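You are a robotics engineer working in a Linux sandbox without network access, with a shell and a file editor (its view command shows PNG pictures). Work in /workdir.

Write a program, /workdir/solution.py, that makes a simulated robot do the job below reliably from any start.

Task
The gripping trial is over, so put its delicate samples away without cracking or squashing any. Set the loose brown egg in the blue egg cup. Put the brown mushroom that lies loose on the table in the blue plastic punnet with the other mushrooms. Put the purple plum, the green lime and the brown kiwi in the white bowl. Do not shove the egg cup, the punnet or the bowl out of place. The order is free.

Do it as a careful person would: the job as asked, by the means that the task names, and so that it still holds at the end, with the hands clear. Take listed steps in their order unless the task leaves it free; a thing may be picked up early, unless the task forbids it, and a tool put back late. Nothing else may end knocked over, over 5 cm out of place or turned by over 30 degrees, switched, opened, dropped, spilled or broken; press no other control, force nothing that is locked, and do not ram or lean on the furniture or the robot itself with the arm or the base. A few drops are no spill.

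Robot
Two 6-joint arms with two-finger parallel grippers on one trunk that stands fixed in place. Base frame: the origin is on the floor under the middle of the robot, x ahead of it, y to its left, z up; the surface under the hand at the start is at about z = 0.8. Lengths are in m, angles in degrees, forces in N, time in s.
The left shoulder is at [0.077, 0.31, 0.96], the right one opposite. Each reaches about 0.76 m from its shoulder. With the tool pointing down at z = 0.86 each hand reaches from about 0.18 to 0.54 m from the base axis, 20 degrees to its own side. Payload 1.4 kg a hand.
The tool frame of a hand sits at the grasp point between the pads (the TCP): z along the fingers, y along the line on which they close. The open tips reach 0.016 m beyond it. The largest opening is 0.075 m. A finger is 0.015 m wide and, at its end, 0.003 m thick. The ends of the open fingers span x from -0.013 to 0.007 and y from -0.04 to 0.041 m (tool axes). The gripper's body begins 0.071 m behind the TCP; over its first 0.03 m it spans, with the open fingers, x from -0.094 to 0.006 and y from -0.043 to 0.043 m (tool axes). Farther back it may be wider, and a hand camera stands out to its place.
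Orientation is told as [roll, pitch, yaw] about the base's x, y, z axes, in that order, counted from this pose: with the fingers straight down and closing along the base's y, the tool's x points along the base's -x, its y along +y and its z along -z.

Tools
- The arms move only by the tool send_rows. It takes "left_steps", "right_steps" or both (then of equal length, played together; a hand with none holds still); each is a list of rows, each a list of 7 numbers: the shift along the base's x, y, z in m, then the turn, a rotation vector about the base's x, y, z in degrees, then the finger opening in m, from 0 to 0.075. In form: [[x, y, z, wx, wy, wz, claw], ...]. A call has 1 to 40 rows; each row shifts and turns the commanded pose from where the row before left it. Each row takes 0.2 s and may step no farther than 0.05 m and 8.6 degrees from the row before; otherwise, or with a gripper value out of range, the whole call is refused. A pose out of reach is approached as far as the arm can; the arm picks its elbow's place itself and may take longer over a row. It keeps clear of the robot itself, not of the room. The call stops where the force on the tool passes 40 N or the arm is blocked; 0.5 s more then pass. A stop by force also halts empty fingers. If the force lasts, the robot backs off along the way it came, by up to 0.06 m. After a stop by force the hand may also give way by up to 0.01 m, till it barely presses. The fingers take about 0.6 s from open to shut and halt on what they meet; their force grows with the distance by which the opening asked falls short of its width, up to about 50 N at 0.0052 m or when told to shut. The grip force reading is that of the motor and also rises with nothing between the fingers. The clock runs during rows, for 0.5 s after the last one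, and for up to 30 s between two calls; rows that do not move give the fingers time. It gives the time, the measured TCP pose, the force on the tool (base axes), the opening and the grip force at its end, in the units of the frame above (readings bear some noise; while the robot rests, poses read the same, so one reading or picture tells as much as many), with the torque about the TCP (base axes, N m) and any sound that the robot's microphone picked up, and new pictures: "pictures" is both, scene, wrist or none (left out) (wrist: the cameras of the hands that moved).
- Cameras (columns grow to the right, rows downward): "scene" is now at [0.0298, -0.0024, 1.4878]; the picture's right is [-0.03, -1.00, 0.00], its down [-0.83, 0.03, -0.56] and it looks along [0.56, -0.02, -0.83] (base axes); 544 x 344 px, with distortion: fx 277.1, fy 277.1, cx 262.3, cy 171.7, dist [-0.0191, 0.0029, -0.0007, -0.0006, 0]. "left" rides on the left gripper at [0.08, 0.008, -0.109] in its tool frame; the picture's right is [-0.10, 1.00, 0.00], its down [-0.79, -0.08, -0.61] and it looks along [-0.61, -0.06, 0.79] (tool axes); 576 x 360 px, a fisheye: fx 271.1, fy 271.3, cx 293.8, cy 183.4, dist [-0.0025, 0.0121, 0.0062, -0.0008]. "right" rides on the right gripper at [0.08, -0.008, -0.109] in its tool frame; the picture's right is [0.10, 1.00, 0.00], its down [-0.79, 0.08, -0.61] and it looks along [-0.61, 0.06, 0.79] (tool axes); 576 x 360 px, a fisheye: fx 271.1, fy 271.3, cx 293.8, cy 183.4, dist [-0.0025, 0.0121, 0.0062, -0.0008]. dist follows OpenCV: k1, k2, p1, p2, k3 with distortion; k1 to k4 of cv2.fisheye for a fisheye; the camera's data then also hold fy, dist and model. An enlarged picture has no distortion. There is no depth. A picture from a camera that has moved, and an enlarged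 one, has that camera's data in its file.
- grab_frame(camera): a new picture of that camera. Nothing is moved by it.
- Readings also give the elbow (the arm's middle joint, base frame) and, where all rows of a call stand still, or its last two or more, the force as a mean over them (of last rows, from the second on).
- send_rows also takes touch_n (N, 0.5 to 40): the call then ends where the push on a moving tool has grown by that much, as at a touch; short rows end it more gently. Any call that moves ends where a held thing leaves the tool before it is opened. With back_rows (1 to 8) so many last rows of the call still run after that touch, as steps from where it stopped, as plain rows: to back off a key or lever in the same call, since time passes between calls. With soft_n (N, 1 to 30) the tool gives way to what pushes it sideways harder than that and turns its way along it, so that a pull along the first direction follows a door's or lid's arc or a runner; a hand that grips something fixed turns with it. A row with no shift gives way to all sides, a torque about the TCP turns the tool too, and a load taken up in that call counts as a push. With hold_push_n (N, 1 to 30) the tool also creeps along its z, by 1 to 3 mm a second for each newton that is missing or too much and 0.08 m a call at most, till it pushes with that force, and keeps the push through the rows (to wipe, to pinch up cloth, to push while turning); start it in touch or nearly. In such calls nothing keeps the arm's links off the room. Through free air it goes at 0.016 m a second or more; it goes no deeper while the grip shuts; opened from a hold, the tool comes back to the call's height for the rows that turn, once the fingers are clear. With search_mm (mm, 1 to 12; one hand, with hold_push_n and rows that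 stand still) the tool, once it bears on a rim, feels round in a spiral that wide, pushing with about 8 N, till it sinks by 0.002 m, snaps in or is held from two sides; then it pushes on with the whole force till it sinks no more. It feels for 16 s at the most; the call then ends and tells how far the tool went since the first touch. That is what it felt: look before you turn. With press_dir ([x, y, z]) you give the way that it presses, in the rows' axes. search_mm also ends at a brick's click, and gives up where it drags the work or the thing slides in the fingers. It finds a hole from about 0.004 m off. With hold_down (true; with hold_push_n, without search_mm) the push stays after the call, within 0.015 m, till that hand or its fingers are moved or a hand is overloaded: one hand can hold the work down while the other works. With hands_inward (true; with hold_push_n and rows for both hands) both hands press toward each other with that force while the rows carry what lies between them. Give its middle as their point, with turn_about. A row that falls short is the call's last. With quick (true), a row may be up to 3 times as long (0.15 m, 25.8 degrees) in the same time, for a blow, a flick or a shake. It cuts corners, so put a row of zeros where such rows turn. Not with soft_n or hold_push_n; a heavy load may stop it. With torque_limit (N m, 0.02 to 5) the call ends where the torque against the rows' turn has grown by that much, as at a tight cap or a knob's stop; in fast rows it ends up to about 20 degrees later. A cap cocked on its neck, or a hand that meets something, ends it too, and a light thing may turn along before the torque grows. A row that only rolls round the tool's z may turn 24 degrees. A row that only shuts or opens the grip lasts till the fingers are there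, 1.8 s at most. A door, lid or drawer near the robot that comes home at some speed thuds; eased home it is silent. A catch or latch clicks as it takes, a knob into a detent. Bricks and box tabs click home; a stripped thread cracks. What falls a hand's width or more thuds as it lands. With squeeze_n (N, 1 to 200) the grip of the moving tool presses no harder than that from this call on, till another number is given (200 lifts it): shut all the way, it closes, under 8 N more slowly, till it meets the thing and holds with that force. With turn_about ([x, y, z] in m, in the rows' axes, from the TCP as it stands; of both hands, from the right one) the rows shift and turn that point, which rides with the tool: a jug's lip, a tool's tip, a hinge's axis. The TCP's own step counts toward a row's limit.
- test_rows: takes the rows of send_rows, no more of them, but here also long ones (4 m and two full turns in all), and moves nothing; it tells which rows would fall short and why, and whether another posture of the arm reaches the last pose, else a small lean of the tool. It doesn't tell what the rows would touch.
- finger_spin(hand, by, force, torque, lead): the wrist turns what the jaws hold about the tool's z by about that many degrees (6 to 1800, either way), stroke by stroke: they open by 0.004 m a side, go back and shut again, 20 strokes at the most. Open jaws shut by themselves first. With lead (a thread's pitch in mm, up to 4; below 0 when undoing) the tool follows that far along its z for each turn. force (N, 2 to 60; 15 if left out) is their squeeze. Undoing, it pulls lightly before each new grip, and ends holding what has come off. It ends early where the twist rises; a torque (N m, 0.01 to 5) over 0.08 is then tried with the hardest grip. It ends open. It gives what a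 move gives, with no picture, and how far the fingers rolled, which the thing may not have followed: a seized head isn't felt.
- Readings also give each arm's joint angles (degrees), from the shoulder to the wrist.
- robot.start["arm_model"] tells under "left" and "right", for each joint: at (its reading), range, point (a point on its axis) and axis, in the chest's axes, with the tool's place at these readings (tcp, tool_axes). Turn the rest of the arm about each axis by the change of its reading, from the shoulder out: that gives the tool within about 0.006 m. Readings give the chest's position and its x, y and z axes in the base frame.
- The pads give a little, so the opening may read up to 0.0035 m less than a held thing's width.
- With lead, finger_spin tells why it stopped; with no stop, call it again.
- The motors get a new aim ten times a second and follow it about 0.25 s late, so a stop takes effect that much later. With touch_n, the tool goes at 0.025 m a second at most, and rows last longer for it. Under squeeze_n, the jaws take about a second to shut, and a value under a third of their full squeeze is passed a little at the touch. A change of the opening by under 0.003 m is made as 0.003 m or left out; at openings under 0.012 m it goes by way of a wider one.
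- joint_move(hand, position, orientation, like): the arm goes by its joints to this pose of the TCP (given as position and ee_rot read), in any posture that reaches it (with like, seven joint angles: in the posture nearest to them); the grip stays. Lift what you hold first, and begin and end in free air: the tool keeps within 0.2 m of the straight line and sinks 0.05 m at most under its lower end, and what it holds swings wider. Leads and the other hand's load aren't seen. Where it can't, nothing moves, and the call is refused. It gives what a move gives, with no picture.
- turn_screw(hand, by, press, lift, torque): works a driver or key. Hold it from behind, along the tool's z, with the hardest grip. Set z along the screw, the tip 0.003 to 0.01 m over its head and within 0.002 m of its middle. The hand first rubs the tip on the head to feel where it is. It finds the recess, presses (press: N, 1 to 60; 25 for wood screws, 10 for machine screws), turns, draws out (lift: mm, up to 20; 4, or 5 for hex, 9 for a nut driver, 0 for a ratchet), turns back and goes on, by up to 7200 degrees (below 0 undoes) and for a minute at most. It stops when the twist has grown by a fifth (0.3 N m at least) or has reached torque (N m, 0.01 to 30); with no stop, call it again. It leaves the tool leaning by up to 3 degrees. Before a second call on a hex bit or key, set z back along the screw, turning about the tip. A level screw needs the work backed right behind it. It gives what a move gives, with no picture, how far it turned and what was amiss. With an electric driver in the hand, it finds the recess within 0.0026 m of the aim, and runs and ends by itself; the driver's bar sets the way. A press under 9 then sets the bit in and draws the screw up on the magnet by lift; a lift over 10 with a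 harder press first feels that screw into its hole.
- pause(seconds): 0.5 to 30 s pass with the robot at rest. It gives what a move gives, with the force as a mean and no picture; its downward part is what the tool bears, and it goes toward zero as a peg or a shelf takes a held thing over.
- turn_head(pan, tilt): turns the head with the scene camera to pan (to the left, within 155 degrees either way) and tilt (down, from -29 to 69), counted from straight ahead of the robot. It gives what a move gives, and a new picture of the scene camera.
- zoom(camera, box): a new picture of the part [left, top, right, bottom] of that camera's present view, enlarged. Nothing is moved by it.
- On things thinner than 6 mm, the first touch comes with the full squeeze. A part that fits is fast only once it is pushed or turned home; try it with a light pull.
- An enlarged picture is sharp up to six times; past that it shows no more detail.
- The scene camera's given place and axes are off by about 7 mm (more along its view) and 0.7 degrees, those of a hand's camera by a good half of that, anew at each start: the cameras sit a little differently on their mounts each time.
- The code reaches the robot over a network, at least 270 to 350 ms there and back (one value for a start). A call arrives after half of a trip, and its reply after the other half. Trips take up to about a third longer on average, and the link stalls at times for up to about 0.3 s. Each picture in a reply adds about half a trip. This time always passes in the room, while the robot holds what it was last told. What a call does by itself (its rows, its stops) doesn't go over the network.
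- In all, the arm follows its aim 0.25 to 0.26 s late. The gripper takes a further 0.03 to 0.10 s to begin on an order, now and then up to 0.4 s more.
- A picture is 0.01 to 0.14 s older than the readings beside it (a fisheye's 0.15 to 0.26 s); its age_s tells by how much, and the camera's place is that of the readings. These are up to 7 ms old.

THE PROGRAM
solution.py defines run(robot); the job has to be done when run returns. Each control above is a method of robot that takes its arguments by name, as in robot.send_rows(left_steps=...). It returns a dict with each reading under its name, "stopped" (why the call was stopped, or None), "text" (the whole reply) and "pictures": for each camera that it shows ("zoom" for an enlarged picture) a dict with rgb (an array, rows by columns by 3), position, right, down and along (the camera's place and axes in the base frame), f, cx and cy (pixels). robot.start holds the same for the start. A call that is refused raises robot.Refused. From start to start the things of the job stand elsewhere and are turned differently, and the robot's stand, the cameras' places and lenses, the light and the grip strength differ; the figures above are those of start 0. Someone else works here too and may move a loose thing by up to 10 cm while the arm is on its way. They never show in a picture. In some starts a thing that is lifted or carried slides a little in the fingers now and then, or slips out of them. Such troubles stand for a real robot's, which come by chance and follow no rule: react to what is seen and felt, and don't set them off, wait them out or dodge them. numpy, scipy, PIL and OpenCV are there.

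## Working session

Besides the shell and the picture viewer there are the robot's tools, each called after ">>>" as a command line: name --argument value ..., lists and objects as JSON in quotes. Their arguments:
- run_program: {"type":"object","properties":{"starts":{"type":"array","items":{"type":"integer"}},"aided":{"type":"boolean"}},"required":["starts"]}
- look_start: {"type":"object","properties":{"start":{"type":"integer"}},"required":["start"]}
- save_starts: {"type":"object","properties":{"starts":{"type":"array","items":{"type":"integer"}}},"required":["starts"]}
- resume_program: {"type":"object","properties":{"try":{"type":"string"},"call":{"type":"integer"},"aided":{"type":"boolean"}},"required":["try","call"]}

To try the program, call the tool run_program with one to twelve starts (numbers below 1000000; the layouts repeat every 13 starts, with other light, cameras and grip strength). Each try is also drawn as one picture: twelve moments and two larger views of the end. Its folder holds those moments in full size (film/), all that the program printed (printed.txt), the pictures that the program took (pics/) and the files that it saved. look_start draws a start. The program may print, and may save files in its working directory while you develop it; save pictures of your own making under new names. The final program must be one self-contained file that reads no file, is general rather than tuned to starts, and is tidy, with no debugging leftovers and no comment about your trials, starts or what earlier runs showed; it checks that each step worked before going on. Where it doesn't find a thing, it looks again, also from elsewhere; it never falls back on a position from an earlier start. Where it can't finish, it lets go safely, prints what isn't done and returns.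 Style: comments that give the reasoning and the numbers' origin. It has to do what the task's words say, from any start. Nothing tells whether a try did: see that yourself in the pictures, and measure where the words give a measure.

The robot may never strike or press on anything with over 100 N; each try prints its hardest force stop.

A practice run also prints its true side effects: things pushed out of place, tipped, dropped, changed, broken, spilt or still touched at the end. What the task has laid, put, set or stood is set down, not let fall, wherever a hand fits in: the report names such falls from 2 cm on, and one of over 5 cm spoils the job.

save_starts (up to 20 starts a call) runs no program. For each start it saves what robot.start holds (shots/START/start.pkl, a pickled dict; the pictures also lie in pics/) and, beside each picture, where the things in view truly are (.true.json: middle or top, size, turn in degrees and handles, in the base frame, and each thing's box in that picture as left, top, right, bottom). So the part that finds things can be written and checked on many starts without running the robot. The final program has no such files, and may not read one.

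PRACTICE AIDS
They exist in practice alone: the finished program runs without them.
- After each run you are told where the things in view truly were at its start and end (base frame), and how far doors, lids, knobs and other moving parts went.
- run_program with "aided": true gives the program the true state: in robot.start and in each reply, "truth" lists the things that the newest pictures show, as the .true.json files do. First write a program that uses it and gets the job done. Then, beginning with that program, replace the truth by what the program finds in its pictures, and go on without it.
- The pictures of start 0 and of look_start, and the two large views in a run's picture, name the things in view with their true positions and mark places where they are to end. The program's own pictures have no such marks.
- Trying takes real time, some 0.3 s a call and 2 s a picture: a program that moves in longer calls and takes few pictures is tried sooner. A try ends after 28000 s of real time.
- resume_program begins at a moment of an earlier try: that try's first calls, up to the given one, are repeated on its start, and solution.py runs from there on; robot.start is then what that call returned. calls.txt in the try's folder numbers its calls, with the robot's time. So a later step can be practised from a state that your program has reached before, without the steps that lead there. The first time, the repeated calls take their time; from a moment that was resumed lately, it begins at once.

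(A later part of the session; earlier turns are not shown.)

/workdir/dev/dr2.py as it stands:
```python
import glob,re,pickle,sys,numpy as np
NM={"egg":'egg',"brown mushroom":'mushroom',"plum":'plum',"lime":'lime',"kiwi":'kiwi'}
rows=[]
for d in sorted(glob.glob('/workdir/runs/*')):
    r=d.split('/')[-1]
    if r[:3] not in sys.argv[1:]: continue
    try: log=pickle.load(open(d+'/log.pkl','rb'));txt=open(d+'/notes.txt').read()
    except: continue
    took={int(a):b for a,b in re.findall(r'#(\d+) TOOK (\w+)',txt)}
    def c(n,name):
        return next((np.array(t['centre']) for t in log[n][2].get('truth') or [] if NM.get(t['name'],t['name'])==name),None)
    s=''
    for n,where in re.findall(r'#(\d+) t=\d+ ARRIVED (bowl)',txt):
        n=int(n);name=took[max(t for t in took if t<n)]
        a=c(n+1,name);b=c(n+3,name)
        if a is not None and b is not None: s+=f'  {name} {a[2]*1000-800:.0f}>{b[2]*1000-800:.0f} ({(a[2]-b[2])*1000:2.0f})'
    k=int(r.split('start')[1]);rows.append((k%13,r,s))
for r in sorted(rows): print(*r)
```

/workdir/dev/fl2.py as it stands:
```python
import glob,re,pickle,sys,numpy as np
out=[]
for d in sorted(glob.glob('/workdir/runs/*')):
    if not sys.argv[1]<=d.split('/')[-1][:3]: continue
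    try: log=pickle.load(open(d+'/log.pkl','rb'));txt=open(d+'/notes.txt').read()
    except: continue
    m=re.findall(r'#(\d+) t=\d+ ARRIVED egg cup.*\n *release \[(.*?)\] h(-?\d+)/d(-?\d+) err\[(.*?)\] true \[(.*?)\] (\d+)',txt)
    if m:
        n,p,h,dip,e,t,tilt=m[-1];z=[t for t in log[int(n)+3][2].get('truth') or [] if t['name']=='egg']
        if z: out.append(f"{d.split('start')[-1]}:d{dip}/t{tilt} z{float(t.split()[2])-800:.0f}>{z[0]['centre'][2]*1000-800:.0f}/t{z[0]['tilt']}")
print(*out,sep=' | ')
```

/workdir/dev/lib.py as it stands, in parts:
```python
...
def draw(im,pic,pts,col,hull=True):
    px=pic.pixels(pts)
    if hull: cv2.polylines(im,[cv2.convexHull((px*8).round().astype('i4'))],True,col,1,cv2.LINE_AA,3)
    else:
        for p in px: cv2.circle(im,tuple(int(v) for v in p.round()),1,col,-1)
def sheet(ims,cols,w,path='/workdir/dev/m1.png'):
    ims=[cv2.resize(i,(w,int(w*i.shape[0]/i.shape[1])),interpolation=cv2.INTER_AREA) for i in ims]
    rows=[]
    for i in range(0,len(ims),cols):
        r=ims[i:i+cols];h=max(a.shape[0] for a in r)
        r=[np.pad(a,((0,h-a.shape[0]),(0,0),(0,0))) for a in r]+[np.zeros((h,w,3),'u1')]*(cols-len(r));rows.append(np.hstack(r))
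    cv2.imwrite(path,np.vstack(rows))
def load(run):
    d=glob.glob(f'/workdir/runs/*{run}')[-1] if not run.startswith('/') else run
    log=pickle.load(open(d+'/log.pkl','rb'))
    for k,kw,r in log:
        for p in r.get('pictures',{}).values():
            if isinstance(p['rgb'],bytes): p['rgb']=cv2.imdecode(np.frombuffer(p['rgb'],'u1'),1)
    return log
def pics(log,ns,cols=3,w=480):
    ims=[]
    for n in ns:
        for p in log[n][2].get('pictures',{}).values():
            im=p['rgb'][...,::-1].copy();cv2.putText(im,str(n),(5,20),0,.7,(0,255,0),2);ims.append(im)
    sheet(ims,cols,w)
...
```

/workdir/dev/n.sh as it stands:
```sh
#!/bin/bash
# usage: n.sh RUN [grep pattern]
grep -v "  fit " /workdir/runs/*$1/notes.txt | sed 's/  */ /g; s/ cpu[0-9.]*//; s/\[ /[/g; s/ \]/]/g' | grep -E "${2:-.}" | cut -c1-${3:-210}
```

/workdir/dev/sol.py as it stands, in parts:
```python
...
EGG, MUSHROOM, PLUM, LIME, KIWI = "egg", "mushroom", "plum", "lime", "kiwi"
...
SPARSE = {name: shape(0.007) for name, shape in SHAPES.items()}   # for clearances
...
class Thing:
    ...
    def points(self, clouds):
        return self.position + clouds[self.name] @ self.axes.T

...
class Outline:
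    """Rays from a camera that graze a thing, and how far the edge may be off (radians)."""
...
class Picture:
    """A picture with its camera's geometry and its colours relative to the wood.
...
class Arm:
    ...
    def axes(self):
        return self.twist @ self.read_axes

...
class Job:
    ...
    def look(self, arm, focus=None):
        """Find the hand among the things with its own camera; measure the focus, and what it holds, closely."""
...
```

>>> run_program --starts '[76,115,128,108,109,110,111,112,116,120]' --aided true

```text
start 76: the program ran to its end; ended at 361 s after 188 calls; force stops 0; side effects: none; picture: runs/027_start76/film.png
truly, at the start (base frame, m): egg middle [0.613, 0.182, 0.825], turned -68.0 degrees; egg cup middle [0.6, 0.29, 0.831], turned 50.0 degrees; brown mushroom middle [0.474, 0.111, 0.819], turned -130.0 degrees; mushroom punnet middle [0.588, 0.069, 0.825], turned -90.0 degrees; plum middle [0.561, -0.411, 0.827]; cereal bowl middle [0.578, -0.16, 0.834], turned -90.0 degrees; lime middle [0.456, -0.344, 0.824]; kiwi middle [0.448, -0.156, 0.823]; small brown mushroom middle [0.566, 0.132, 0.82], turned 109.0 degrees; white mushroom middle [0.608, 0.104, 0.819], turned 10.0 degrees; small brown mushroom middle [0.593, 0.045, 0.82], turned 43.0 degrees; small brown mushroom middle [0.562, 0.008, 0.821], turned -50.0 degrees; white mushroom middle [0.63, 0.039, 0.818], turned -133.0 degrees
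truly, at the end (base frame, m): egg middle [0.601, 0.288, 0.859], turned -59.0 degrees; egg cup middle [0.601, 0.288, 0.831], turned 52.0 degrees; brown mushroom middle [0.558, 0.074, 0.823], turned -143.0 degrees; mushroom punnet middle [0.588, 0.068, 0.825], turned -90.0 degrees; plum middle [0.569, -0.123, 0.851]; cereal bowl middle [0.578, -0.16, 0.834], turned -90.0 degrees; lime middle [0.539, -0.167, 0.848]; kiwi middle [0.595, -0.165, 0.834]; force gauge middle [0.511, -0.93, 1.042], slid to -0.0 (shut 0.0, open 0.065)
truly, parts that move: left soft finger upper link turns from 0 (shut) to 40 (open) degrees: -0.1 at the start, -0.1 to -0.1 on the way, -0.1 at the end; left soft finger tip turns from 0 (shut) to 40 (open) degrees: -0 at the start, -0 to -0 on the way, -0 at the end; left soft finger lower link turns from 0 (shut) to 40 (open) degrees: -0.1 at the start, -0.1 to -0.1 on the way, -0.1 at the end; left soft finger root turns from 0 (shut) to 40 (open) degrees: -0.2 at the start, -0.2 to -0.2 on the way, -0.2 at the end; air pump switch slides from 0 (shut) to 16 (open) mm: 0 at the start, 0 to 0 on the way, 0 at the end; right soft finger tip turns from 0 (shut) to 40 (open) degrees: -0 at the start, -0 to -0 on the way, -0 at the end; right soft finger upper link turns from 0 (shut) to 40 (open) degrees: -0.1 at the start, -0.1 to -0.1 on the way, -0.1 at the end; right soft finger lower link turns from 0 (shut) to 40 (open) degrees: -0.1 at the start, -0.1 to -0.1 on the way, -0.1 at the end
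the egg cup is not where it was; looking again
the kiwi is in the bowl
the lime is in the bowl
the plum is in the bowl
the mushroom is in the punnet
the egg is in the egg cup

start 115: the program ran to its end; ended at 293 s after 152 calls; force stops 0; side effects: none; picture: runs/027_start115/film.png
truly, at the start (base frame, m): egg middle [0.613, 0.182, 0.825], turned -68.0 degrees; egg cup middle [0.6, 0.29, 0.831], turned 50.0 degrees; brown mushroom middle [0.474, 0.111, 0.819], turned -130.0 degrees; mushroom punnet middle [0.588, 0.069, 0.825], turned -90.0 degrees; plum middle [0.561, -0.411, 0.827]; cereal bowl middle [0.578, -0.16, 0.834], turned -90.0 degrees; lime middle [0.456, -0.344, 0.824]; kiwi middle [0.448, -0.156, 0.823]; small brown mushroom middle [0.566, 0.132, 0.82], turned 109.0 degrees; white mushroom middle [0.608, 0.104, 0.819], turned 10.0 degrees; small brown mushroom middle [0.593, 0.045, 0.82], turned 43.0 degrees; small brown mushroom middle [0.562, 0.008, 0.821], turned -50.0 degrees; white mushroom middle [0.63, 0.039, 0.818], turned -133.0 degrees
truly, at the end (base frame, m): egg middle [0.6, 0.29, 0.868], turned -62.0 degrees; egg cup middle [0.6, 0.29, 0.831], turned 51.0 degrees; brown mushroom middle [0.562, 0.08, 0.823], turned -136.0 degrees; mushroom punnet middle [0.588, 0.069, 0.825], turned -90.0 degrees; plum middle [0.573, -0.122, 0.851]; cereal bowl middle [0.578, -0.16, 0.834], turned -90.0 degrees; lime middle [0.539, -0.162, 0.848]; kiwi middle [0.596, -0.166, 0.834]; force gauge middle [0.511, -0.93, 1.042], slid to -0.0 (shut 0.0, open 0.065)
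truly, parts that move: left soft finger upper link turns from 0 (shut) to 40 (open) degrees: -0.1 at the start, -0.1 to -0.1 on the way, -0.1 at the end; left soft finger tip turns from 0 (shut) to 40 (open) degrees: -0 at the start, -0 to -0 on the way, -0 at the end; left soft finger lower link turns from 0 (shut) to 40 (open) degrees: -0.1 at the start, -0.1 to -0.1 on the way, -0.1 at the end; left soft finger root turns from 0 (shut) to 40 (open) degrees: -0.2 at the start, -0.2 to -0.2 on the way, -0.2 at the end; gauge power key slides from 0 (shut) to 2 (open) mm: -0 at the start, -0 to -0 on the way, -0 at the end; force gauge slides from 0 (shut) to 65 (open) mm: -0 at the start, -0 to -0 on the way, -0 at the end; air pump switch slides from 0 (shut) to 16 (open) mm: 0 at the start, 0 to 0 on the way, 0 at the end; right soft finger tip turns from 0 (shut) to 40 (open) degrees: -0 at the start, -0 to -0 on the way, -0 at the end
the kiwi is in the bowl
the lime is in the bowl
the plum is in the bowl
the mushroom is in the punnet
the egg is in the egg cup

start 128: the program ran to its end; ended at 436 s after 197 calls; force stops 0; side effects: none; picture: runs/027_start128/film.png
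truly, at the start (base frame, m): egg middle [0.613, 0.182, 0.825], turned -68.0 degrees; egg cup middle [0.6, 0.29, 0.831], turned 50.0 degrees; brown mushroom middle [0.474, 0.111, 0.819], turned -130.0 degrees; mushroom punnet middle [0.588, 0.069, 0.825], turned -90.0 degrees; plum middle [0.561, -0.411, 0.827]; cereal bowl middle [0.578, -0.16, 0.834], turned -90.0 degrees; lime middle [0.456, -0.344, 0.824]; kiwi middle [0.448, -0.156, 0.823]; small brown mushroom middle [0.566, 0.132, 0.82], turned 109.0 degrees; white mushroom middle [0.608, 0.104, 0.819], turned 10.0 degrees; small brown mushroom middle [0.593, 0.045, 0.82], turned 43.0 degrees; small brown mushroom middle [0.562, 0.008, 0.821], turned -50.0 degrees; white mushroom middle [0.63, 0.039, 0.818], turned -133.0 degrees
truly, at the end (base frame, m): egg middle [0.601, 0.287, 0.869], turned -33.0 degrees; egg cup middle [0.602, 0.289, 0.831], turned 49.0 degrees; brown mushroom middle [0.476, 0.01, 0.818], turned -157.0 degrees; mushroom punnet middle [0.588, 0.067, 0.825], turned -91.0 degrees; plum middle [0.579, -0.117, 0.862]; cereal bowl middle [0.578, -0.16, 0.834], turned -90.0 degrees; lime middle [0.54, -0.167, 0.847]; kiwi middle [0.596, -0.158, 0.834]; force gauge middle [0.511, -0.93, 1.042], slid to -0.0 (shut 0.0, open 0.065)
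truly, parts that move: left soft finger upper link turns from 0 (shut) to 40 (open) degrees: -0.1 at the start, -0.1 to -0.1 on the way, -0.1 at the end; left soft finger tip turns from 0 (shut) to 40 (open) degrees: -0 at the start, -0 to -0 on the way, -0 at the end; left soft finger lower link turns from 0 (shut) to 40 (open) degrees: -0.1 at the start, -0.1 to -0.1 on the way, -0.1 at the end; left soft finger root turns from 0 (shut) to 40 (open) degrees: -0.2 at the start, -0.2 to -0.2 on the way, -0.2 at the end; air pump switch slides from 0 (shut) to 16 (open) mm: 0 at the start, 0 to 0 on the way, 0 at the end; right soft finger tip turns from 0 (shut) to 40 (open) degrees: -0 at the start, -0 to -0 on the way, -0 at the end; right soft finger upper link turns from 0 (shut) to 40 (open) degrees: -0.1 at the start, -0.1 to -0.1 on the way, -0.1 at the end; right soft finger lower link turns from 0 (shut) to 40 (open) degrees: -0.1 at the start, -0.1 to -0.1 on the way, -0.1 at the end
the mushroom is not where it was; looking again
the mushroom is not where it was; looking again
the mushroom is not where it was; looking again
the mushroom is not where it was; looking again
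the mushroom is not where it was; looking again
the mushroom is not where it was; looking again
the mushroom is not where it was; looking again
the mushroom is not where it was; looking again
the kiwi is in the bowl
the lime is in the bowl
the plum is in the bowl
NOT DONE: the mushroom has not been set in the punnet
the egg is in the egg cup

start 108: the program ran to its end; ended at 291 s after 153 calls; force stops 0; side effects: none; picture: runs/027_start108/film.png
truly, at the start (base frame, m): egg middle [0.412, 0.438, 0.819], turned -73.0 degrees; egg cup middle [0.432, 0.351, 0.831], turned -112.0 degrees; brown mushroom middle [0.435, 0.277, 0.819], turned -5.0 degrees; mushroom punnet middle [0.54, 0.153, 0.825], turned -90.0 degrees; plum middle [0.505, -0.223, 0.827]; cereal bowl middle [0.53, -0.09, 0.834], turned 90.0 degrees; lime middle [0.468, -0.334, 0.824]; kiwi middle [0.395, 0.055, 0.823]; small brown mushroom middle [0.518, 0.216, 0.82], turned 109.0 degrees; white mushroom middle [0.56, 0.188, 0.819], turned 10.0 degrees; small brown mushroom middle [0.545, 0.128, 0.82], turned 42.0 degrees; small brown mushroom middle [0.515, 0.092, 0.821], turned -50.0 degrees; white mushroom middle [0.582, 0.123, 0.818], turned -132.0 degrees
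truly, at the end (base frame, m): egg middle [0.432, 0.351, 0.867], turned 104.0 degrees; egg cup middle [0.432, 0.351, 0.831], turned -113.0 degrees; brown mushroom middle [0.515, 0.157, 0.823], turned 31.0 degrees; mushroom punnet middle [0.54, 0.153, 0.825], turned -90.0 degrees; plum middle [0.557, -0.122, 0.862]; cereal bowl middle [0.53, -0.09, 0.834], turned 90.0 degrees; lime middle [0.495, -0.103, 0.855]; kiwi middle [0.542, -0.079, 0.833]; force gauge middle [0.511, -0.88, 1.042], slid to -0.0 (shut 0.0, open 0.065)
truly, parts that move: left soft finger upper link turns from 0 (shut) to 40 (open) degrees: -0.1 at the start, -0.1 to -0.1 on the way, -0.1 at the end; left soft finger tip turns from 0 (shut) to 40 (open) degrees: -0 at the start, -0 to -0 on the way, -0 at the end; left soft finger lower link turns from 0 (shut) to 40 (open) degrees: -0.1 at the start, -0.1 to -0.1 on the way, -0.1 at the end; left soft finger root turns from 0 (shut) to 40 (open) degrees: -0.2 at the start, -0.2 to -0.2 on the way, -0.2 at the end; force gauge slides from 0 (shut) to 65 (open) mm: -0 at the start, -0 to -0 on the way, -0 at the end
the kiwi is in the bowl
the lime is in the bowl
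the plum is in the bowl
the mushroom is in the punnet
the egg is in the egg cup

start 109: the program ran to its end; ended at 265 s after 149 calls; force stops 0; side effects: none; picture: runs/027_start109/film.png
truly, at the start (base frame, m): egg middle [0.47, 0.333, 0.819], turned 2.0 degrees; egg cup middle [0.667, 0.366, 0.831], turned 27.0 degrees; brown mushroom middle [0.497, 0.241, 0.819], turned -6.0 degrees; mushroom punnet middle [0.622, 0.17, 0.825], turned -90.0 degrees; plum middle [0.666, -0.333, 0.827]; cereal bowl middle [0.574, -0.047, 0.834], turned 67.0 degrees; lime middle [0.475, -0.242, 0.824]; kiwi middle [0.451, 0.124, 0.823]; small brown mushroom middle [0.6, 0.233, 0.82], turned 109.0 degrees; white mushroom middle [0.642, 0.205, 0.819], turned 10.0 degrees; small brown mushroom middle [0.597, 0.109, 0.821], turned -50.0 degrees; small brown mushroom middle [0.627, 0.145, 0.82], turned 42.0 degrees; white mushroom middle [0.664, 0.14, 0.818], turned -132.0 degrees
truly, at the end (base frame, m): egg middle [0.667, 0.366, 0.859], turned -29.0 degrees; egg cup middle [0.667, 0.366, 0.831], turned 27.0 degrees; brown mushroom middle [0.587, 0.182, 0.822], turned 11.0 degrees; mushroom punnet middle [0.622, 0.17, 0.825], turned -90.0 degrees; plum middle [0.551, -0.081, 0.856]; cereal bowl middle [0.574, -0.047, 0.834], turned 67.0 degrees; lime middle [0.539, -0.031, 0.853]; kiwi middle [0.588, -0.047, 0.832]; force gauge middle [0.561, -0.83, 1.042], slid to -0.0 (shut 0.0, open 0.065)
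truly, parts that move: force gauge slides from 0 (shut) to 65 (open) mm: -0 at the start, -0 to -0 on the way, -0 at the end; left soft finger tip turns from 0 (shut) to 40 (open) degrees: -0 at the start, -0 to -0 on the way, -0 at the end; left soft finger upper link turns from 0 (shut) to 40 (open) degrees: -0.1 at the start, -0.1 to -0.1 on the way, -0.1 at the end; left soft finger lower link turns from 0 (shut) to 40 (open) degrees: -0.1 at the start, -0.1 to -0.1 on the way, -0.1 at the end; left soft finger root turns from 0 (shut) to 40 (open) degrees: -0.2 at the start, -0.2 to -0.2 on the way, -0.2 at the end; air pump switch slides from 0 (shut) to 16 (open) mm: 0 at the start, 0 to 0 on the way, 0 at the end; right soft finger tip turns from 0 (shut) to 40 (open) degrees: -0 at the start, -0 to -0 on the way, -0 at the end; right soft finger upper link turns from 0 (shut) to 40 (open) degrees: -0.1 at the start, -0.1 to -0.1 on the way, -0.1 at the end
the kiwi is in the bowl
the lime is in the bowl
the plum is in the bowl
the mushroom is in the punnet
the egg is in the egg cup

start 110: the program ran to its end; ended at 284 s after 149 calls; force stops 0; side effects: none; picture: runs/027_start110/film.png
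truly, at the start (base frame, m): egg middle [0.468, 0.318, 0.819], turned -148.0 degrees; egg cup middle [0.618, 0.282, 0.831], turned 63.0 degrees; brown mushroom middle [0.451, 0.044, 0.819], turned 145.0 degrees; mushroom punnet middle [0.59, 0.086, 0.825], turned -90.0 degrees; plum middle [0.631, -0.36, 0.827]; cereal bowl middle [0.58, -0.144, 0.834], turned -90.0 degrees; lime middle [0.541, -0.379, 0.824]; kiwi middle [0.434, -0.121, 0.823]; small brown mushroom middle [0.565, 0.025, 0.821], turned -50.0 degrees; small brown mushroom middle [0.595, 0.061, 0.82], turned 42.0 degrees; white mushroom middle [0.632, 0.056, 0.818], turned -132.0 degrees; small brown mushroom middle [0.568, 0.149, 0.82], turned 109.0 degrees
truly, at the end (base frame, m): egg middle [0.618, 0.283, 0.859], turned -84.0 degrees; egg cup middle [0.618, 0.282, 0.831], turned 63.0 degrees; brown mushroom middle [0.558, 0.095, 0.822], turned -110.0 degrees; mushroom punnet middle [0.59, 0.086, 0.825], turned -90.0 degrees; plum middle [0.55, -0.169, 0.855]; cereal bowl middle [0.58, -0.144, 0.834], turned -90.0 degrees; lime middle [0.551, -0.119, 0.857]; kiwi middle [0.595, -0.144, 0.832]; force gauge middle [0.561, -0.88, 1.042], slid to -0.0 (shut 0.0, open 0.065)
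truly, parts that move: left soft finger upper link turns from 0 (shut) to 40 (open) degrees: -0.1 at the start, -0.1 to -0.1 on the way, -0.1 at the end; left soft finger tip turns from 0 (shut) to 40 (open) degrees: -0 at the start, -0 to -0 on the way, -0 at the end; left soft finger lower link turns from 0 (shut) to 40 (open) degrees: -0.1 at the start, -0.1 to -0.1 on the way, -0.1 at the end; left soft finger root turns from 0 (shut) to 40 (open) degrees: -0.2 at the start, -0.2 to -0.2 on the way, -0.2 at the end; right soft finger tip turns from 0 (shut) to 40 (open) degrees: -0 at the start, -0 to -0 on the way, -0 at the end; right soft finger upper link turns from 0 (shut) to 40 (open) degrees: -0.1 at the start, -0.1 to -0.1 on the way, -0.1 at the end; right soft finger lower link turns from 0 (shut) to 40 (open) degrees: -0.1 at the start, -0.1 to -0.1 on the way, -0.1 at the end; right soft finger root turns from 0 (shut) to 40 (open) degrees: -0.2 at the start, -0.2 to -0.2 on the way, -0.2 at the end
the kiwi is in the bowl
the lime is in the bowl
the plum is in the bowl
the mushroom is in the punnet
the egg is in the egg cup

start 111: the program ran to its end; ended at 291 s after 152 calls; force stops 0; side effects: none; picture: runs/027_start111/film.png
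truly, at the start (base frame, m): egg middle [0.492, 0.46, 0.82], turned -160.0 degrees; egg cup middle [0.627, 0.36, 0.831], turned 133.0 degrees; brown mushroom middle [0.502, 0.121, 0.819], turned -30.0 degrees; mushroom punnet middle [0.64, 0.159, 0.825], turned -90.0 degrees; plum middle [0.604, -0.227, 0.827]; cereal bowl middle [0.642, -0.065, 0.834], turned -1.0 degrees; lime middle [0.506, -0.142, 0.824]; kiwi middle [0.5, -0.037, 0.823]; small brown mushroom middle [0.618, 0.222, 0.82], turned 109.0 degrees; white mushroom middle [0.66, 0.194, 0.819], turned 10.0 degrees; small brown mushroom middle [0.615, 0.098, 0.821], turned -50.0 degrees; small brown mushroom middle [0.645, 0.134, 0.82], turned 42.0 degrees; white mushroom middle [0.682, 0.129, 0.818], turned -132.0 degrees
truly, at the end (base frame, m): egg middle [0.627, 0.36, 0.86], turned -89.0 degrees; egg cup middle [0.627, 0.36, 0.831], turned 132.0 degrees; brown mushroom middle [0.603, 0.172, 0.822], turned 80.0 degrees; mushroom punnet middle [0.639, 0.159, 0.825], turned -90.0 degrees; plum middle [0.641, -0.102, 0.85]; cereal bowl middle [0.643, -0.065, 0.834], turned 0.0 degrees; lime middle [0.608, -0.068, 0.848]; kiwi middle [0.662, -0.055, 0.835]; force gauge middle [0.611, -0.88, 1.042], slid to -0.0 (shut 0.0, open 0.065)
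truly, parts that move: force gauge slides from 0 (shut) to 65 (open) mm: -0 at the start, -0 to -0 on the way, -0 at the end
the kiwi is in the bowl
the lime is in the bowl
the plum is in the bowl
the mushroom is in the punnet
the egg is in the egg cup

start 112: the program ran to its end; ended at 305 s after 151 calls; force stops 0; side effects: none; picture: runs/027_start112/film.png
truly, at the start (base frame, m): egg middle [0.485, 0.422, 0.82], turned -110.0 degrees; egg cup middle [0.639, 0.302, 0.831], turned -56.0 degrees; brown mushroom middle [0.423, 0.129, 0.819], turned 17.0 degrees; mushroom punnet middle [0.59, 0.162, 0.825], turned -90.0 degrees; plum middle [0.635, -0.335, 0.827]; cereal bowl middle [0.558, -0.155, 0.834], turned 15.0 degrees; lime middle [0.476, -0.36, 0.824]; kiwi middle [0.439, 0.015, 0.823]; small brown mushroom middle [0.568, 0.225, 0.82], turned 109.0 degrees; small brown mushroom middle [0.565, 0.101, 0.821], turned -50.0 degrees
truly, at the end (base frame, m): egg middle [0.638, 0.302, 0.868], turned 15.0 degrees; egg cup middle [0.638, 0.302, 0.831], turned -52.0 degrees; brown mushroom middle [0.556, 0.17, 0.822], turned 42.0 degrees; mushroom punnet middle [0.59, 0.162, 0.825], turned -90.0 degrees; plum middle [0.539, -0.123, 0.851]; cereal bowl middle [0.557, -0.155, 0.834], turned 16.0 degrees; lime middle [0.533, -0.183, 0.845]; kiwi middle [0.579, -0.15, 0.835]; force gauge middle [0.561, -0.88, 1.042], slid to -0.0 (shut 0.0, open 0.065)
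truly, parts that move: left soft finger upper link turns from 0 (shut) to 40 (open) degrees: -0.1 at the start, -0.1 to -0.1 on the way, -0.1 at the end; left soft finger tip turns from 0 (shut) to 40 (open) degrees: -0 at the start, -0 to -0 on the way, -0 at the end; left soft finger lower link turns from 0 (shut) to 40 (open) degrees: -0.1 at the start, -0.1 to -0.1 on the way, -0.1 at the end; left soft finger root turns from 0 (shut) to 40 (open) degrees: -0.2 at the start, -0.2 to -0.2 on the way, -0.2 at the end; air pump switch slides from 0 (shut) to 16 (open) mm: 0 at the start, 0 to 0 on the way, 0 at the end; right soft finger tip turns from 0 (shut) to 40 (open) degrees: -0 at the start, -0 to -0 on the way, -0 at the end; right soft finger lower link turns from 0 (shut) to 40 (open) degrees: -0.1 at the start, -0.1 to -0.1 on the way, -0.1 at the end; right soft finger upper link turns from 0 (shut) to 40 (open) degrees: -0.1 at the start, -0.1 to -0.1 on the way, -0.1 at the end
the kiwi is in the bowl
the lime is in the bowl
the plum is in the bowl
the mushroom is in the punnet
the egg is in the egg cup

start 116: the program ran to its end; ended at 291 s after 150 calls; force stops 0; side effects: none; picture: runs/027_start116/film.png
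truly, at the start (base frame, m): egg middle [0.512, 0.29, 0.819], turned -53.0 degrees; egg cup middle [0.592, 0.368, 0.831], turned 10.0 degrees; brown mushroom middle [0.376, 0.091, 0.819], turned 5.0 degrees; mushroom punnet middle [0.593, 0.07, 0.825], turned -90.0 degrees; plum middle [0.624, -0.33, 0.827]; cereal bowl middle [0.6, -0.124, 0.834], turned 2.0 degrees; lime middle [0.462, -0.33, 0.824]; kiwi middle [0.459, 0.047, 0.823]; small brown mushroom middle [0.568, 0.009, 0.821], turned -50.0 degrees; small brown mushroom middle [0.598, 0.045, 0.82], turned 42.0 degrees; white mushroom middle [0.635, 0.04, 0.818], turned -132.0 degrees
truly, at the end (base frame, m): egg middle [0.593, 0.368, 0.868], turned 49.0 degrees; egg cup middle [0.592, 0.368, 0.831], turned 10.0 degrees; brown mushroom middle [0.558, 0.076, 0.822], turned 66.0 degrees; mushroom punnet middle [0.593, 0.07, 0.825], turned -90.0 degrees; plum middle [0.595, -0.087, 0.854]; cereal bowl middle [0.6, -0.124, 0.834], turned 2.0 degrees; lime middle [0.566, -0.127, 0.849]; kiwi middle [0.621, -0.127, 0.834]; force gauge middle [0.511, -0.93, 1.042], slid to -0.0 (shut 0.0, open 0.065)
truly, parts that move: force gauge slides from 0 (shut) to 65 (open) mm: -0 at the start, -0 to -0 on the way, -0 at the end; left soft finger upper link turns from 0 (shut) to 40 (open) degrees: -0.1 at the start, -0.1 to -0.1 on the way, -0.1 at the end; left soft finger tip turns from 0 (shut) to 40 (open) degrees: -0 at the start, -0 to -0 on the way, -0 at the end; left soft finger lower link turns from 0 (shut) to 40 (open) degrees: -0.1 at the start, -0.1 to -0.1 on the way, -0.1 at the end; left soft finger root turns from 0 (shut) to 40 (open) degrees: -0.2 at the start, -0.2 to -0.2 on the way,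 -0.2 at the end; air pump switch slides from 0 (shut) to 16 (open) mm: 0 at the start, 0 to 0 on the way, 0 at the end
the kiwi is in the bowl
the lime is in the bowl
the plum is in the bowl
the mushroom is in the punnet
the egg is in the egg cup

start 120: the program ran to its end; ended at 333 s after 180 calls; force stops 0; side effects: none; picture: runs/027_start120/film.png
truly, at the start (base frame, m): egg middle [0.626, 0.366, 0.82], turned -94.0 degrees; egg cup middle [0.639, 0.443, 0.831], turned -119.0 degrees; brown mushroom middle [0.525, 0.214, 0.819], turned -180.0 degrees; mushroom punnet middle [0.64, 0.151, 0.825], turned -90.0 degrees; plum middle [0.664, -0.316, 0.827]; cereal bowl middle [0.63, -0.079, 0.834], turned -90.0 degrees; lime middle [0.505, -0.101, 0.824]; kiwi middle [0.513, 0.046, 0.823]; small brown mushroom middle [0.618, 0.214, 0.82], turned 109.0 degrees; white mushroom middle [0.66, 0.186, 0.819], turned 10.0 degrees; small brown mushroom middle [0.645, 0.126, 0.82], turned 42.0 degrees; small brown mushroom middle [0.615, 0.09, 0.821], turned -50.0 degrees; white mushroom middle [0.682, 0.121, 0.818], turned -132.0 degrees
truly, at the end (base frame, m): egg middle [0.638, 0.443, 0.859], turned 150.0 degrees; egg cup middle [0.639, 0.442, 0.831], turned -117.0 degrees; brown mushroom middle [0.611, 0.143, 0.822], turned 145.0 degrees; mushroom punnet middle [0.64, 0.151, 0.825], turned -90.0 degrees; plum middle [0.615, -0.04, 0.862]; cereal bowl middle [0.63, -0.079, 0.834], turned -90.0 degrees; lime middle [0.608, -0.111, 0.847]; kiwi middle [0.644, -0.071, 0.833]; force gauge middle [0.611, -0.88, 1.042], slid to -0.0 (shut 0.0, open 0.065)
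truly, parts that move: left soft finger tip turns from 0 (shut) to 40 (open) degrees: -0 at the start, -0 to -0 on the way, -0 at the end; left soft finger upper link turns from 0 (shut) to 40 (open) degrees: -0.1 at the start, -0.1 to -0.1 on the way, -0.1 at the end; left soft finger lower link turns from 0 (shut) to 40 (open) degrees: -0.1 at the start, -0.1 to -0.1 on the way, -0.1 at the end; left soft finger root turns from 0 (shut) to 40 (open) degrees: -0.2 at the start, -0.2 to -0.2 on the way, -0.2 at the end; air pump switch slides from 0 (shut) to 16 (open) mm: 0 at the start, 0 to 0 on the way, 0 at the end; force gauge slides from 0 (shut) to 65 (open) mm: -0 at the start, -0 to -0 on the way, -0 at the end
the bowl is not where it was; looking again
the bowl is not where it was; looking again
the kiwi is in the bowl
the lime is in the bowl
the plum is in the bowl
the mushroom is in the punnet
the egg is in the egg cup
```

```bash
cd /workdir/dev; ./n.sh 027_start128 "" 190 | sed -n '38,75p'; echo; ./n.sh 027_start120 "" 190 | grep -B4 -A1 "! look"; echo; ./n.sh 027_start76 "" 190 | grep -B7 -A1 "! look"; python dr2.py 027; python fl2.py 027
```

```text
 cost left plum inf
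 cost right plum 12.8
#70 t=125 look right plum at[536.4 -424.2 908.7][-26. 20. -0.] shift[-7.5 -13.5 2.7] twist[-0.1 -0.7 -3.] h-121/d76 err[-3.1 -9.1 0.4]
#74 t=128 look right plum at[555.2 -415.1 863.6][-25. 20. 0.] shift[-6.3 -11.6 3.5] twist[0. -0.7 -3.] h-134/d73 err[-6.2 -12.9 -0.2]
#75 t=132 ARRIVED plum at[550.8 -422.2 828.1][-25. 20. -0.]
#78 TOOK plum opening 0.047 held [-5.6 0. -0.4]
#80 t=150 look right bowl at[572.4 -173.4 924.9][75. 43. 2.] shift[-5.6 -15.2 -1.] twist[-0.3 -0.2 -1.7] h0/d-0 err[-4.9 -13.5 0.] held[-8.4 0.2 -0.4] err[-4.1 -10.7 -1.1]
#81 t=157 ARRIVED bowl at[570.7 -142.6 862.2][74. 44. -0.]
 release [572.1 -137. 868.3] h35/d62 err[-2.9 -11. -1.7] true [575. -126. 870.] None
#86 t=162 look right bowl at[561.5 -169.4 941.4][75. 45. -0.] shift[-6.8 -16. 0.5] twist[-0.1 -0.2 -1.5] h0/d-0 err[-4. -11.7 -0.]
#87 inspect bowl hand 3 kiwi[16. -3.9 35.]err[-2. -5.9 1.] lime[-38.8 -20.6 55.5]err[-0.8 -13.6 8.5] plum[2.2 42.3 59.9]err[1.2 -0.7 -2.1]
#90 t=171 SURVEY done ['kiwi', 'lime', 'plum'] {'punnet': 5, 'bowl': 3, 'egg cup': 0}
 cost left mushroom 11.3
 cost right mushroom 12.7
#94 t=180 look left mushroom at[453.1 92.4 913.4][2. 7. 5.] shift[-3.8 -2.6 -8.] twist[4. 3.2 -3.] h176/d56 err[8.7 -17.9 -0.4]
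#98 ! look the mushroom is not where it was
#98 ! approach the mushroom is not where it was
#98 ! take the mushroom is not where it was
 !! step the mushroom is not where it was
#102 t=196 SURVEY done ['kiwi', 'lime', 'plum'] {'punnet': 5, 'bowl': 3, 'egg cup': 0}
 mushroom [470.6 -1. 821.9] h-134/d56 err[-5.4 -11. -0.9]
 cost left mushroom 12.9
 cost right mushroom 23.5
#105 ! look the mushroom is not where it was
#105 ! approach the mushroom is not where it was
#105 ! take the mushroom is not where it was
 !! step the mushroom is not where it was
#108 t=218 SURVEY done ['kiwi', 'lime', 'plum'] {'punnet': 5, 'bowl': 3, 'egg cup': 0}
 cost left egg 26.2
 cost right egg inf
#112 t=225 look left egg at[595.3 186.2 918.9][-69. 48. 4.] shift[-1.2 -14.6 -16.6] twist[1.7 4.4 -2.2] h-102/d-37 err[1.2 2.3 2.1]
 vacancy head bowl 0.12
#116 t=230 look left egg at[605.5 195.3 860.6][-76. 29. 6.] shift[-6.3 -10.5 -11.9] twist[1.7 4.3 -2.9] h-98/d-34 err[2.1 -12.7 -1.8]
 vacancy head bowl 0.12
#121 t=242 look left egg at[597.3 168.7 906.6][89. 9. -11.] shift[-13.2 -9.5 -18.4] twist[4.5 5.4 -3.2] h-115/d-56 err[7.9 -14.4 1.2]
#126 t=248 look left egg at[622.6 166. 865.6][85. 5. -14.] shift[-9.2 -12.6 -17.7] twist[4.5 5.3 -3.4] h-98/d-35 err[-4.6 -12.1 -1.]
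 vacancy head bowl 0.1
#131 t=254 look left egg at[605.9 172.3 856.3][85. 5. -13.] shift[-8. -12.7 -16.9] twist[4.4 5.3 -3.2] h-98/d-35 err[-3.6 -13.5 -2.5]

 cost left mushroom 12.6
 cost right mushroom 1040.0
#99 t=179 look left mushroom at[526.4 239.8 922.5][-18. 9. 0.] shift[3.4 9.7 -7.8] twist[0.4 0.7 2.1] h0/d-10 err[8.1 -1.3 0.3]
 vacancy hand bowl 0.59
#104 ! look the bowl is not where it was
#104 ! approach the bowl is not where it was
--
 cost left mushroom 12.0
 cost right mushroom 1040.1
#112 t=203 look left mushroom at[522.3 230.6 933.][-21. 10. -0.] shift[3.2 9.9 -6.6] twist[0.1 0.9 2.] h-0/d-10 err[8.7 9.2 0.9]
 vacancy hand bowl 0.48
#116 ! look the bowl is not where it was
#116 ! approach the bowl is not where it was

 cost left egg 23.2
 cost right egg inf
#126 t=236 look left egg at[602.4 213.7 912.4][-64. 48. -1.] shift[-4.9 5.3 -19.7] twist[2. 3.7 -1.5] h-103/d-41 err[-11.6 20.2 -2.1]
#130 t=246 look left egg at[565.2 207.5 920.4][94. 4. -7.] shift[-17.9 6.9 -16.7] twist[5.6 4.4 -2.3] h-102/d-38 err[-9.6 13.2 1.5]
#134 t=250 look left egg at[602.5 197.5 859.5][90. 0. -14.] shift[-16.1 6.8 -15.8] twist[6.1 4.3 -2.3] h-115/d-54 err[-11.9 14. -0.7]
#136 t=256 ARRIVED egg at[599.2 197.9 829.5][90. 0. -14.]
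#139 TOOK egg opening 0.0425 held [1.7 0. 3.6]
#142 ! look the egg cup is not where it was
#142 ! approach the egg cup is not where it was
3 027_start120   kiwi 54>33 (21)  lime 65>47 (18)  plum 66>62 ( 4)
4 027_start108   kiwi 43>33 (10)  lime 63>55 ( 8)  plum 67>62 ( 5)
5 027_start109   kiwi 46>32 (14)  lime 62>54 ( 8)  plum 74>56 (18)
6 027_start110   kiwi 42>33 ( 9)  lime 66>57 ( 9)  plum 63>55 ( 8)
7 027_start111   kiwi 45>35 (10)  lime 60>49 (11)  plum 68>50 (18)
8 027_start112   kiwi 46>34 (12)  lime 59>48 (11)  plum 65>51 (14)
11 027_start115   kiwi 43>34 ( 9)  lime 57>49 ( 8)  plum 66>51 (15)
11 027_start128   kiwi 43>34 ( 9)  lime 60>47 (13)  plum 70>62 ( 8)
11 027_start76   kiwi 43>33 (10)  lime 63>48 (15)  plum 67>51 (16)
12 027_start116   kiwi 48>35 (13)  lime 58>49 ( 9)  plum 60>54 ( 6)
108:d-85/t4 z78>67/t7 | 109:d87/t177 z71>59/t175 | 110:d82/t176 z70>59/t168 | 111:d86/t175 z79>60/t176 | 112:d-89/t2 z82>68/t1 | 115:d-89/t4 z79>68/t3 | 116:d-87/t4 z80>68/t8 | 120:d84/t173 z69>59/t171 | 128:d-72/t16 z85>69/t19 | 76:d76/t176 z77>59/t177
```

```bash
cd /workdir/dev; ./n.sh 027_start128 "" 190 | sed -n '76,200p' | grep -v -E "! approach|! take|!! step|cost" | cut -c1-150; python - <<'E'
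from lib import *
log=load('027_start128');prev=None
for n,(k,kw,r) in enumerate(log):
    t=[t for t in r.get('truth') or [] if t['name']=='brown mushroom']
    if t:
        s={k:t[0].get(k) for k in ('centre','yaw','tilt')}
        if s!=prev: print(n,k,s)
        prev=s
ns=[n for n in range(88,112) if log[n][2].get('pictures')];print([(n,log[n][0],log[n][1].get('camera')) for n in ns])
pics(log,ns[:12],4,320)
E
```

```text
#135 t=258 look left egg at[603.1 170.2 868.4][90. 0. -8.] shift[-11.6 -13.1 -17.1] twist[4.6 5.6 -3.2] h-99/d-36 err[0.9 -13.8 -1.2]
#136 t=263 ARRIVED egg at[611.3 169.7 826.3][90. -0. -14.]
#139 TOOK egg opening 0.0415 held [1.6 0. 2.6]
#142 t=276 look left egg cup at[547.9 302.3 943.7][108. -55. 0.] shift[6.5 -22.1 -14.2] twist[-0.8 3.8 -2.7] h0/d-0 err[-2.9 -11.7 0.] held[1.6 1.2 6.
#146 t=280 look left egg cup at[594.2 285.9 901.5][108. -58. -1.] shift[6.1 -20.7 -14.3] twist[-0.4 3.4 -2.3] h0/d-0 err[-1.6 -13.7 0.] held[-0.9 1.9 
#150 t=287 ARRIVED egg cup at[601.9 282.6 886.3][108. -62. -1.]
 release [601.8 276.9 882.5] h-87/d-72 err[-3.2 -9.1 -2.5] true [605. 286. 885.] 16
#157 inspect egg cup head 1 egg[0. 0. 68.5]err[1. 2. -0.5]
#157 t=298 SURVEY done ['egg', 'kiwi', 'lime', 'plum'] {'punnet': 5, 'bowl': 3, 'egg cup': 1}
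 egg cup [598.7 269.8 800.] h0/d-0 err[-3.3 -19.2 0.]
#160 ! look the mushroom is not where it was
#164 t=321 SURVEY done ['egg', 'kiwi', 'lime', 'plum'] {'punnet': 5, 'bowl': 3, 'egg cup': 1}
 punnet [582. 52.1 800.] h-1/d-0 err[-6. -14.9 0.]
 mushroom [470.7 -0.9 821.8] h-131/d57 err[-5.3 -10.9 -1.]
#167 ! look the mushroom is not where it was
#171 t=344 SURVEY done ['egg', 'kiwi', 'lime', 'plum'] {'punnet': 5, 'bowl': 3, 'egg cup': 1}
 punnet [581.9 52.2 800.] h-0/d-0 err[-6.1 -14.8 0.]
#174 ! look the mushroom is not where it was
#178 t=367 SURVEY done ['egg', 'kiwi', 'lime', 'plum'] {'punnet': 5, 'bowl': 3, 'egg cup': 1}
 mushroom [470.6 -1.1 821.9] h-131/d56 err[-5.4 -11.1 -0.9]
#181 ! look the mushroom is not where it was
#185 t=390 SURVEY done ['egg', 'kiwi', 'lime', 'plum'] {'punnet': 5, 'bowl': 3, 'egg cup': 1}
#188 ! look the mushroom is not where it was
#191 t=413 SURVEY done ['egg', 'kiwi', 'lime', 'plum'] {'punnet': 5, 'bowl': 3, 'egg cup': 1}
#194 ! look the mushroom is not where it was
#197 t=436 SURVEY done ['egg', 'kiwi', 'lime', 'plum'] {'punnet': 5, 'bowl': 3, 'egg cup': 1}
 mushroom [470.7 -0.9 821.8] h-128/d57 err[-5.3 -10.9 -1.]
real 879
0 start {'centre': [0.474, 0.111, 0.819], 'yaw': -130.0, 'tilt': 0}
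96 send_rows {'centre': [0.47, 0.005, 0.819], 'yaw': -158.0, 'tilt': 48}
97 grab_frame {'centre': [0.477, 0.01, 0.818], 'yaw': -157.0, 'tilt': 52}
98 zoom {'centre': [0.476, 0.01, 0.818], 'yaw': -157.0, 'tilt': 52}
[(89, 'turn_head', None), (90, 'zoom', 'scene'), (92, 'grab_frame', 'left'), (93, 'zoom', 'left'), (94, 'grab_frame', 'scene'), (97, 'grab_frame', 'left'), (98, 'zoom', 'left'), (101, 'turn_head', None), (102, 'zoom', 'scene'), (104, 'grab_frame', 'left'), (105, 'zoom', 'left'), (107, 'turn_head', None), (108, 'zoom', 'scene'), (110, 'grab_frame', 'left'), (111, 'zoom', 'left')]
```

View /workdir/dev/m1.png

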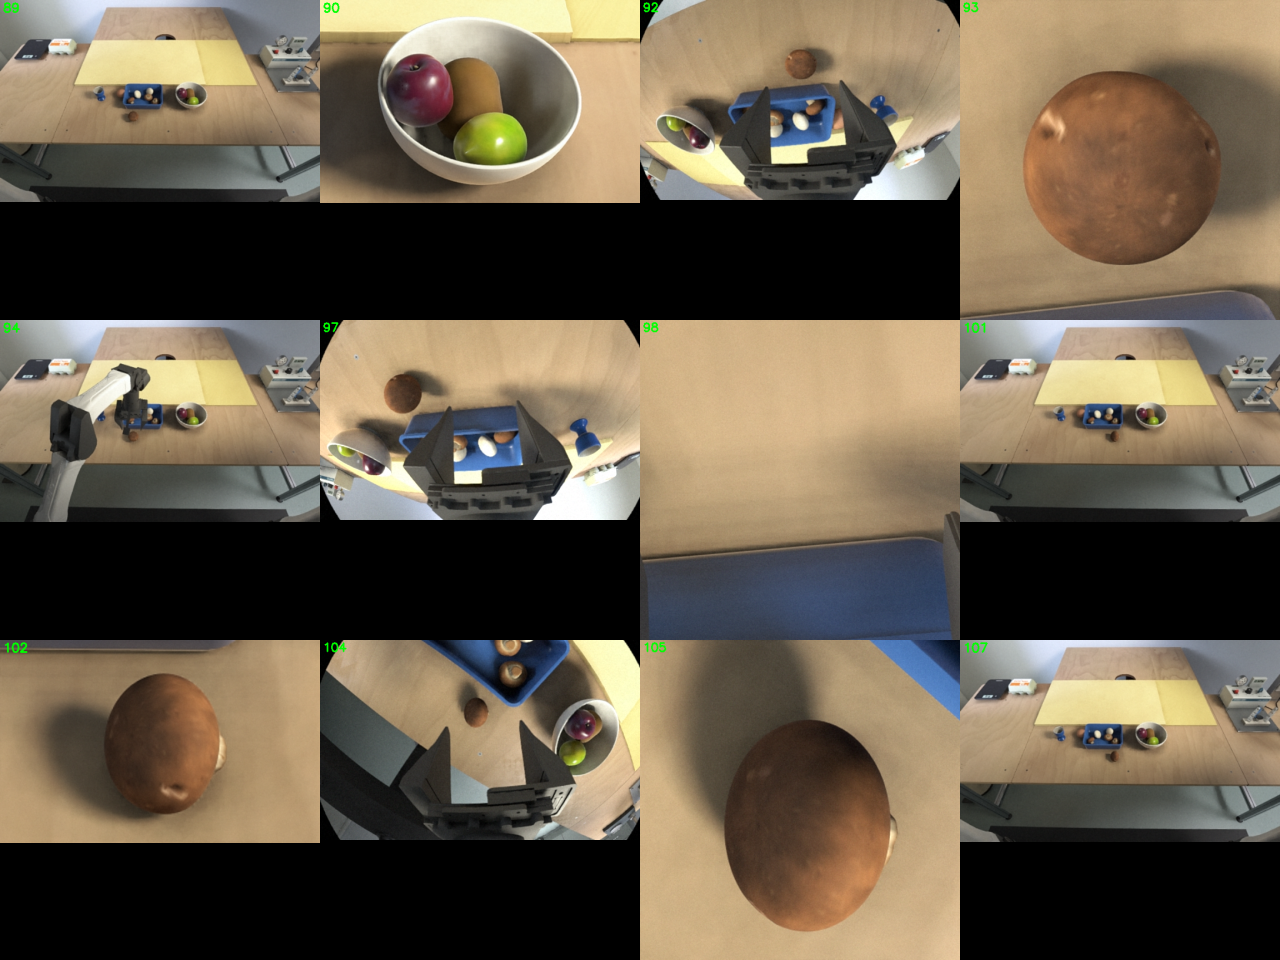

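```bash
cd /workdir/dev; ls; cat > rp.py <<'E'
from lib import *
import sol
def mk(t): return t and Thing(t[0],t[1],t[2],tuple(Outline(*o) for o in t[3]))
class Replay:
    def __init__(s,log,n): s.log,s.n,s.start=log,n,log[0][2]
    def __getattr__(s,k):
        def call(**kw):
            if k=='turn_head' and s.n is None: return next(x[2] for x in s.log if x[0]=='turn_head')
            while s.log[s.n][0]!=k: s.n+=1
            s.n+=1;return s.log[s.n-1][2]
        return call
def restore(run,n,log=None):
    log=log or load(run);S=pickle.load(open(glob.glob(f'/workdir/runs/*{run}')[-1]+'/states.pkl','rb'));s=S[n]
    R=Replay(log,None);job=Job(R);R.n=n
    job.things={t[0]:mk(t) for t in s['things']};job.contents={k:[mk(t) for t in v] for k,v in s['contents'].items()};job.handled=s['handled'];job.last_seen=s['last_seen']
    for a in job.arms: vars(a).update(s['arms'][a.side]);a.held=mk(a.held)
    return job,(job.arms[s['side']=='right'] if s['side'] else None),s,log
def lie(t): a=t.axes[:,0];return f'{np.degrees(np.arctan2(a[1],a[0])):.0f}/{-np.degrees(np.arcsin(a[2])):.0f}'
E
python - <<'E'
from rp import *
log=load('027_start128')
for n in (91,95,96): print(n,log[n][0],len(log[n][1]['left_steps']),log[n][2]['left_position'],log[n][2]['left_ee_rot'],log[n][2].get('heard'))
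job,arm,s,log=restore('027_start128',104,log)
f=sol.fit
def g(th,*a):
    r=f(th,*a);print('  fit',len(a),[(t.name[:5],len(t.outlines[0].rays),t.outlines[0].traced,round(m*1000,1),(1000*(t.position-u.position)).round().tolist(),lie(t),np.round(t.axes[:,2],2).tolist() if t.name==MUSHROOM else '') for t,u,m in zip(r.things,th,r.misses)],round(r.cost,1));return r
sol.fit=g
T=job.things[MUSHROOM];print(T.position,lie(T),T.axes[:,2])
try: job.look(arm,MUSHROOM)
except Setback as e: print(e)
print([t for t in log[105][2]['truth'] if t['name']=='brown mushroom'])
E
```

```text
R.txt
build.py
bw.py
bw2.py
cal.py
cal1.py
cal2.py
calls.py
col.py
dr.py
dr2.py
ds.py
ed.py
eg.py
el.py
eo.py
eo2.py
eo3.py
eo4.py
eshape.py
ev.py
fill.py
fl.py
fl2.py
fr.py
fr2.py
fr3.py
fr4.py
fr5.py
fr6.py
grip.py
kin.py
lib.py
ls.py
m1.png
m2.png
mk.py
mont.py
mountfit.py
mv.py
n.sh
oor.py
op.py
ov.pkl
ov.py
ov2.py
ov3.py
p1.py
p2.py
plan.py
plan0.py
pnp.py
relook.py
replay.py
rows.py
rw.py
shapes.py
sl.py
sl2.py
sol.py
st.py
t.py
t2.py
t3.py
tail.py
third.py
tint.py
tint2.py
tipped.py
v1.py
v2.py
v3.py
v4.py
v5.py
v6.py
v7.py
vac.py
wd.py
wd2.py
wd2.txt
wd3.pkl
wd3.py
wd4.py
91 send_rows 24 [0.4569, 0.095, 0.9214] [0.5, -9.5, 5.2] None
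95 send_rows 1 [0.4581, 0.0941, 0.9309] [0.3, -9.8, 5.2] None
96 send_rows 7 [0.4828, 0.0946, 0.8669] [-4.4, -18.0, 4.2] None
[ 0.5 -0.   0.8] -134/56 [-0.4 -0.7  0.6]
  fit 3 [('punne', 39, False, 0.3, [-1.0, -2.0, 0.0], '-0/-0', ''), ('bowl', 41, False, 0.3, [-0.0, 1.0, -0.0], '0/-0', ''), ('mushr', 80, False, 3.2, [1.0, -0.0, -0.0], '-135/41', [-0.28, -0.62, 0.73])] 85.2
  fit 1 [('mushr', 80, False, 0.1, [3.0, 0.0, 5.0], '-112/22', [0.59, -0.51, 0.63])] 29.8
  fit 1 [('mushr', 80, True, 0.0, [1.0, 1.0, 3.0], '-112/21', [0.59, -0.5, 0.63])] 0.4
  fit 3 [('punne', 39, False, 0.3, [-1.0, -2.0, 0.0], '-0/-0', ''), ('bowl', 41, False, 0.3, [-0.0, 1.0, -0.0], '0/-0', ''), ('mushr', 80, True, 3.8, [1.0, -0.0, 0.0], '-135/53', [-0.38, -0.72, 0.59])] 123.0
the mushroom is not where it was
[{'name': 'brown mushroom', 'centre': [0.476, 0.01, 0.818], 'size': [0.049, 0.048, 0.038], 'yaw': -157.0, 'tilt': 52, 'foot_top_z': [0.784, 0.852]}]
```

```bash
cd /workdir/dev; python - <<'E'
from rp import *
f=sol.fit
def g(th,*a):
    r=f(th,*a)
    if len(a)>1: print('  fit',[(t.name[:5],len(t.outlines[0].rays),t.outlines[0].traced,round(m*1000,1),(1000*(t.position-u.position)).round().tolist()) for t,u,m in zip(r.things,th,r.misses)],(r.shift*1000).round())
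    return r
sol.fit=g;ims=[]
for run,lo,hi in (('027_start76',139,143),('027_start120',100,104)):
    log=load(run);S=pickle.load(open(f'/workdir/runs/{run}/states.pkl','rb'));n=[n for n in S if lo<=n<=hi and S[n]['call']=='look'][-1]
    job,arm,s,log=restore(run,n,log);print(run,n)
    try: job.look(arm,s['focus'])
    except Setback as e: print(e)
    d=log[n][2]['pictures'][arm.side];pic=Picture(d,arm.wood,arm);im=d['rgb'][...,::-1].copy()
    for t in job.things.values(): draw(im,pic,t.points(SPARSE),(0,255,0))
    ims+=[im,log[n+1][2]['pictures']['zoom']['rgb'][...,::-1].copy()]
sheet(ims,2,560)
E
```

```text
027_start76 141
the egg cup is not where it was
027_start120 102
  fit [('egg c', 37, False, 0.4, [1.0, 1.0, 0.0]), ('mushr', 80, False, 0.1, [-5.0, 5.0, -0.0]), ('egg', 79, False, 0.4, [-0.0, -2.0, -0.0])] [ 2. -2.  1.]
  fit [('egg c', 37, False, 0.4, [1.0, 1.0, 0.0]), ('mushr', 80, True, 0.1, [-4.0, 5.0, -0.0]), ('egg', 79, False, 0.4, [-0.0, -2.0, -0.0])] [ 2. -2.  1.]
the bowl is not where it was
```

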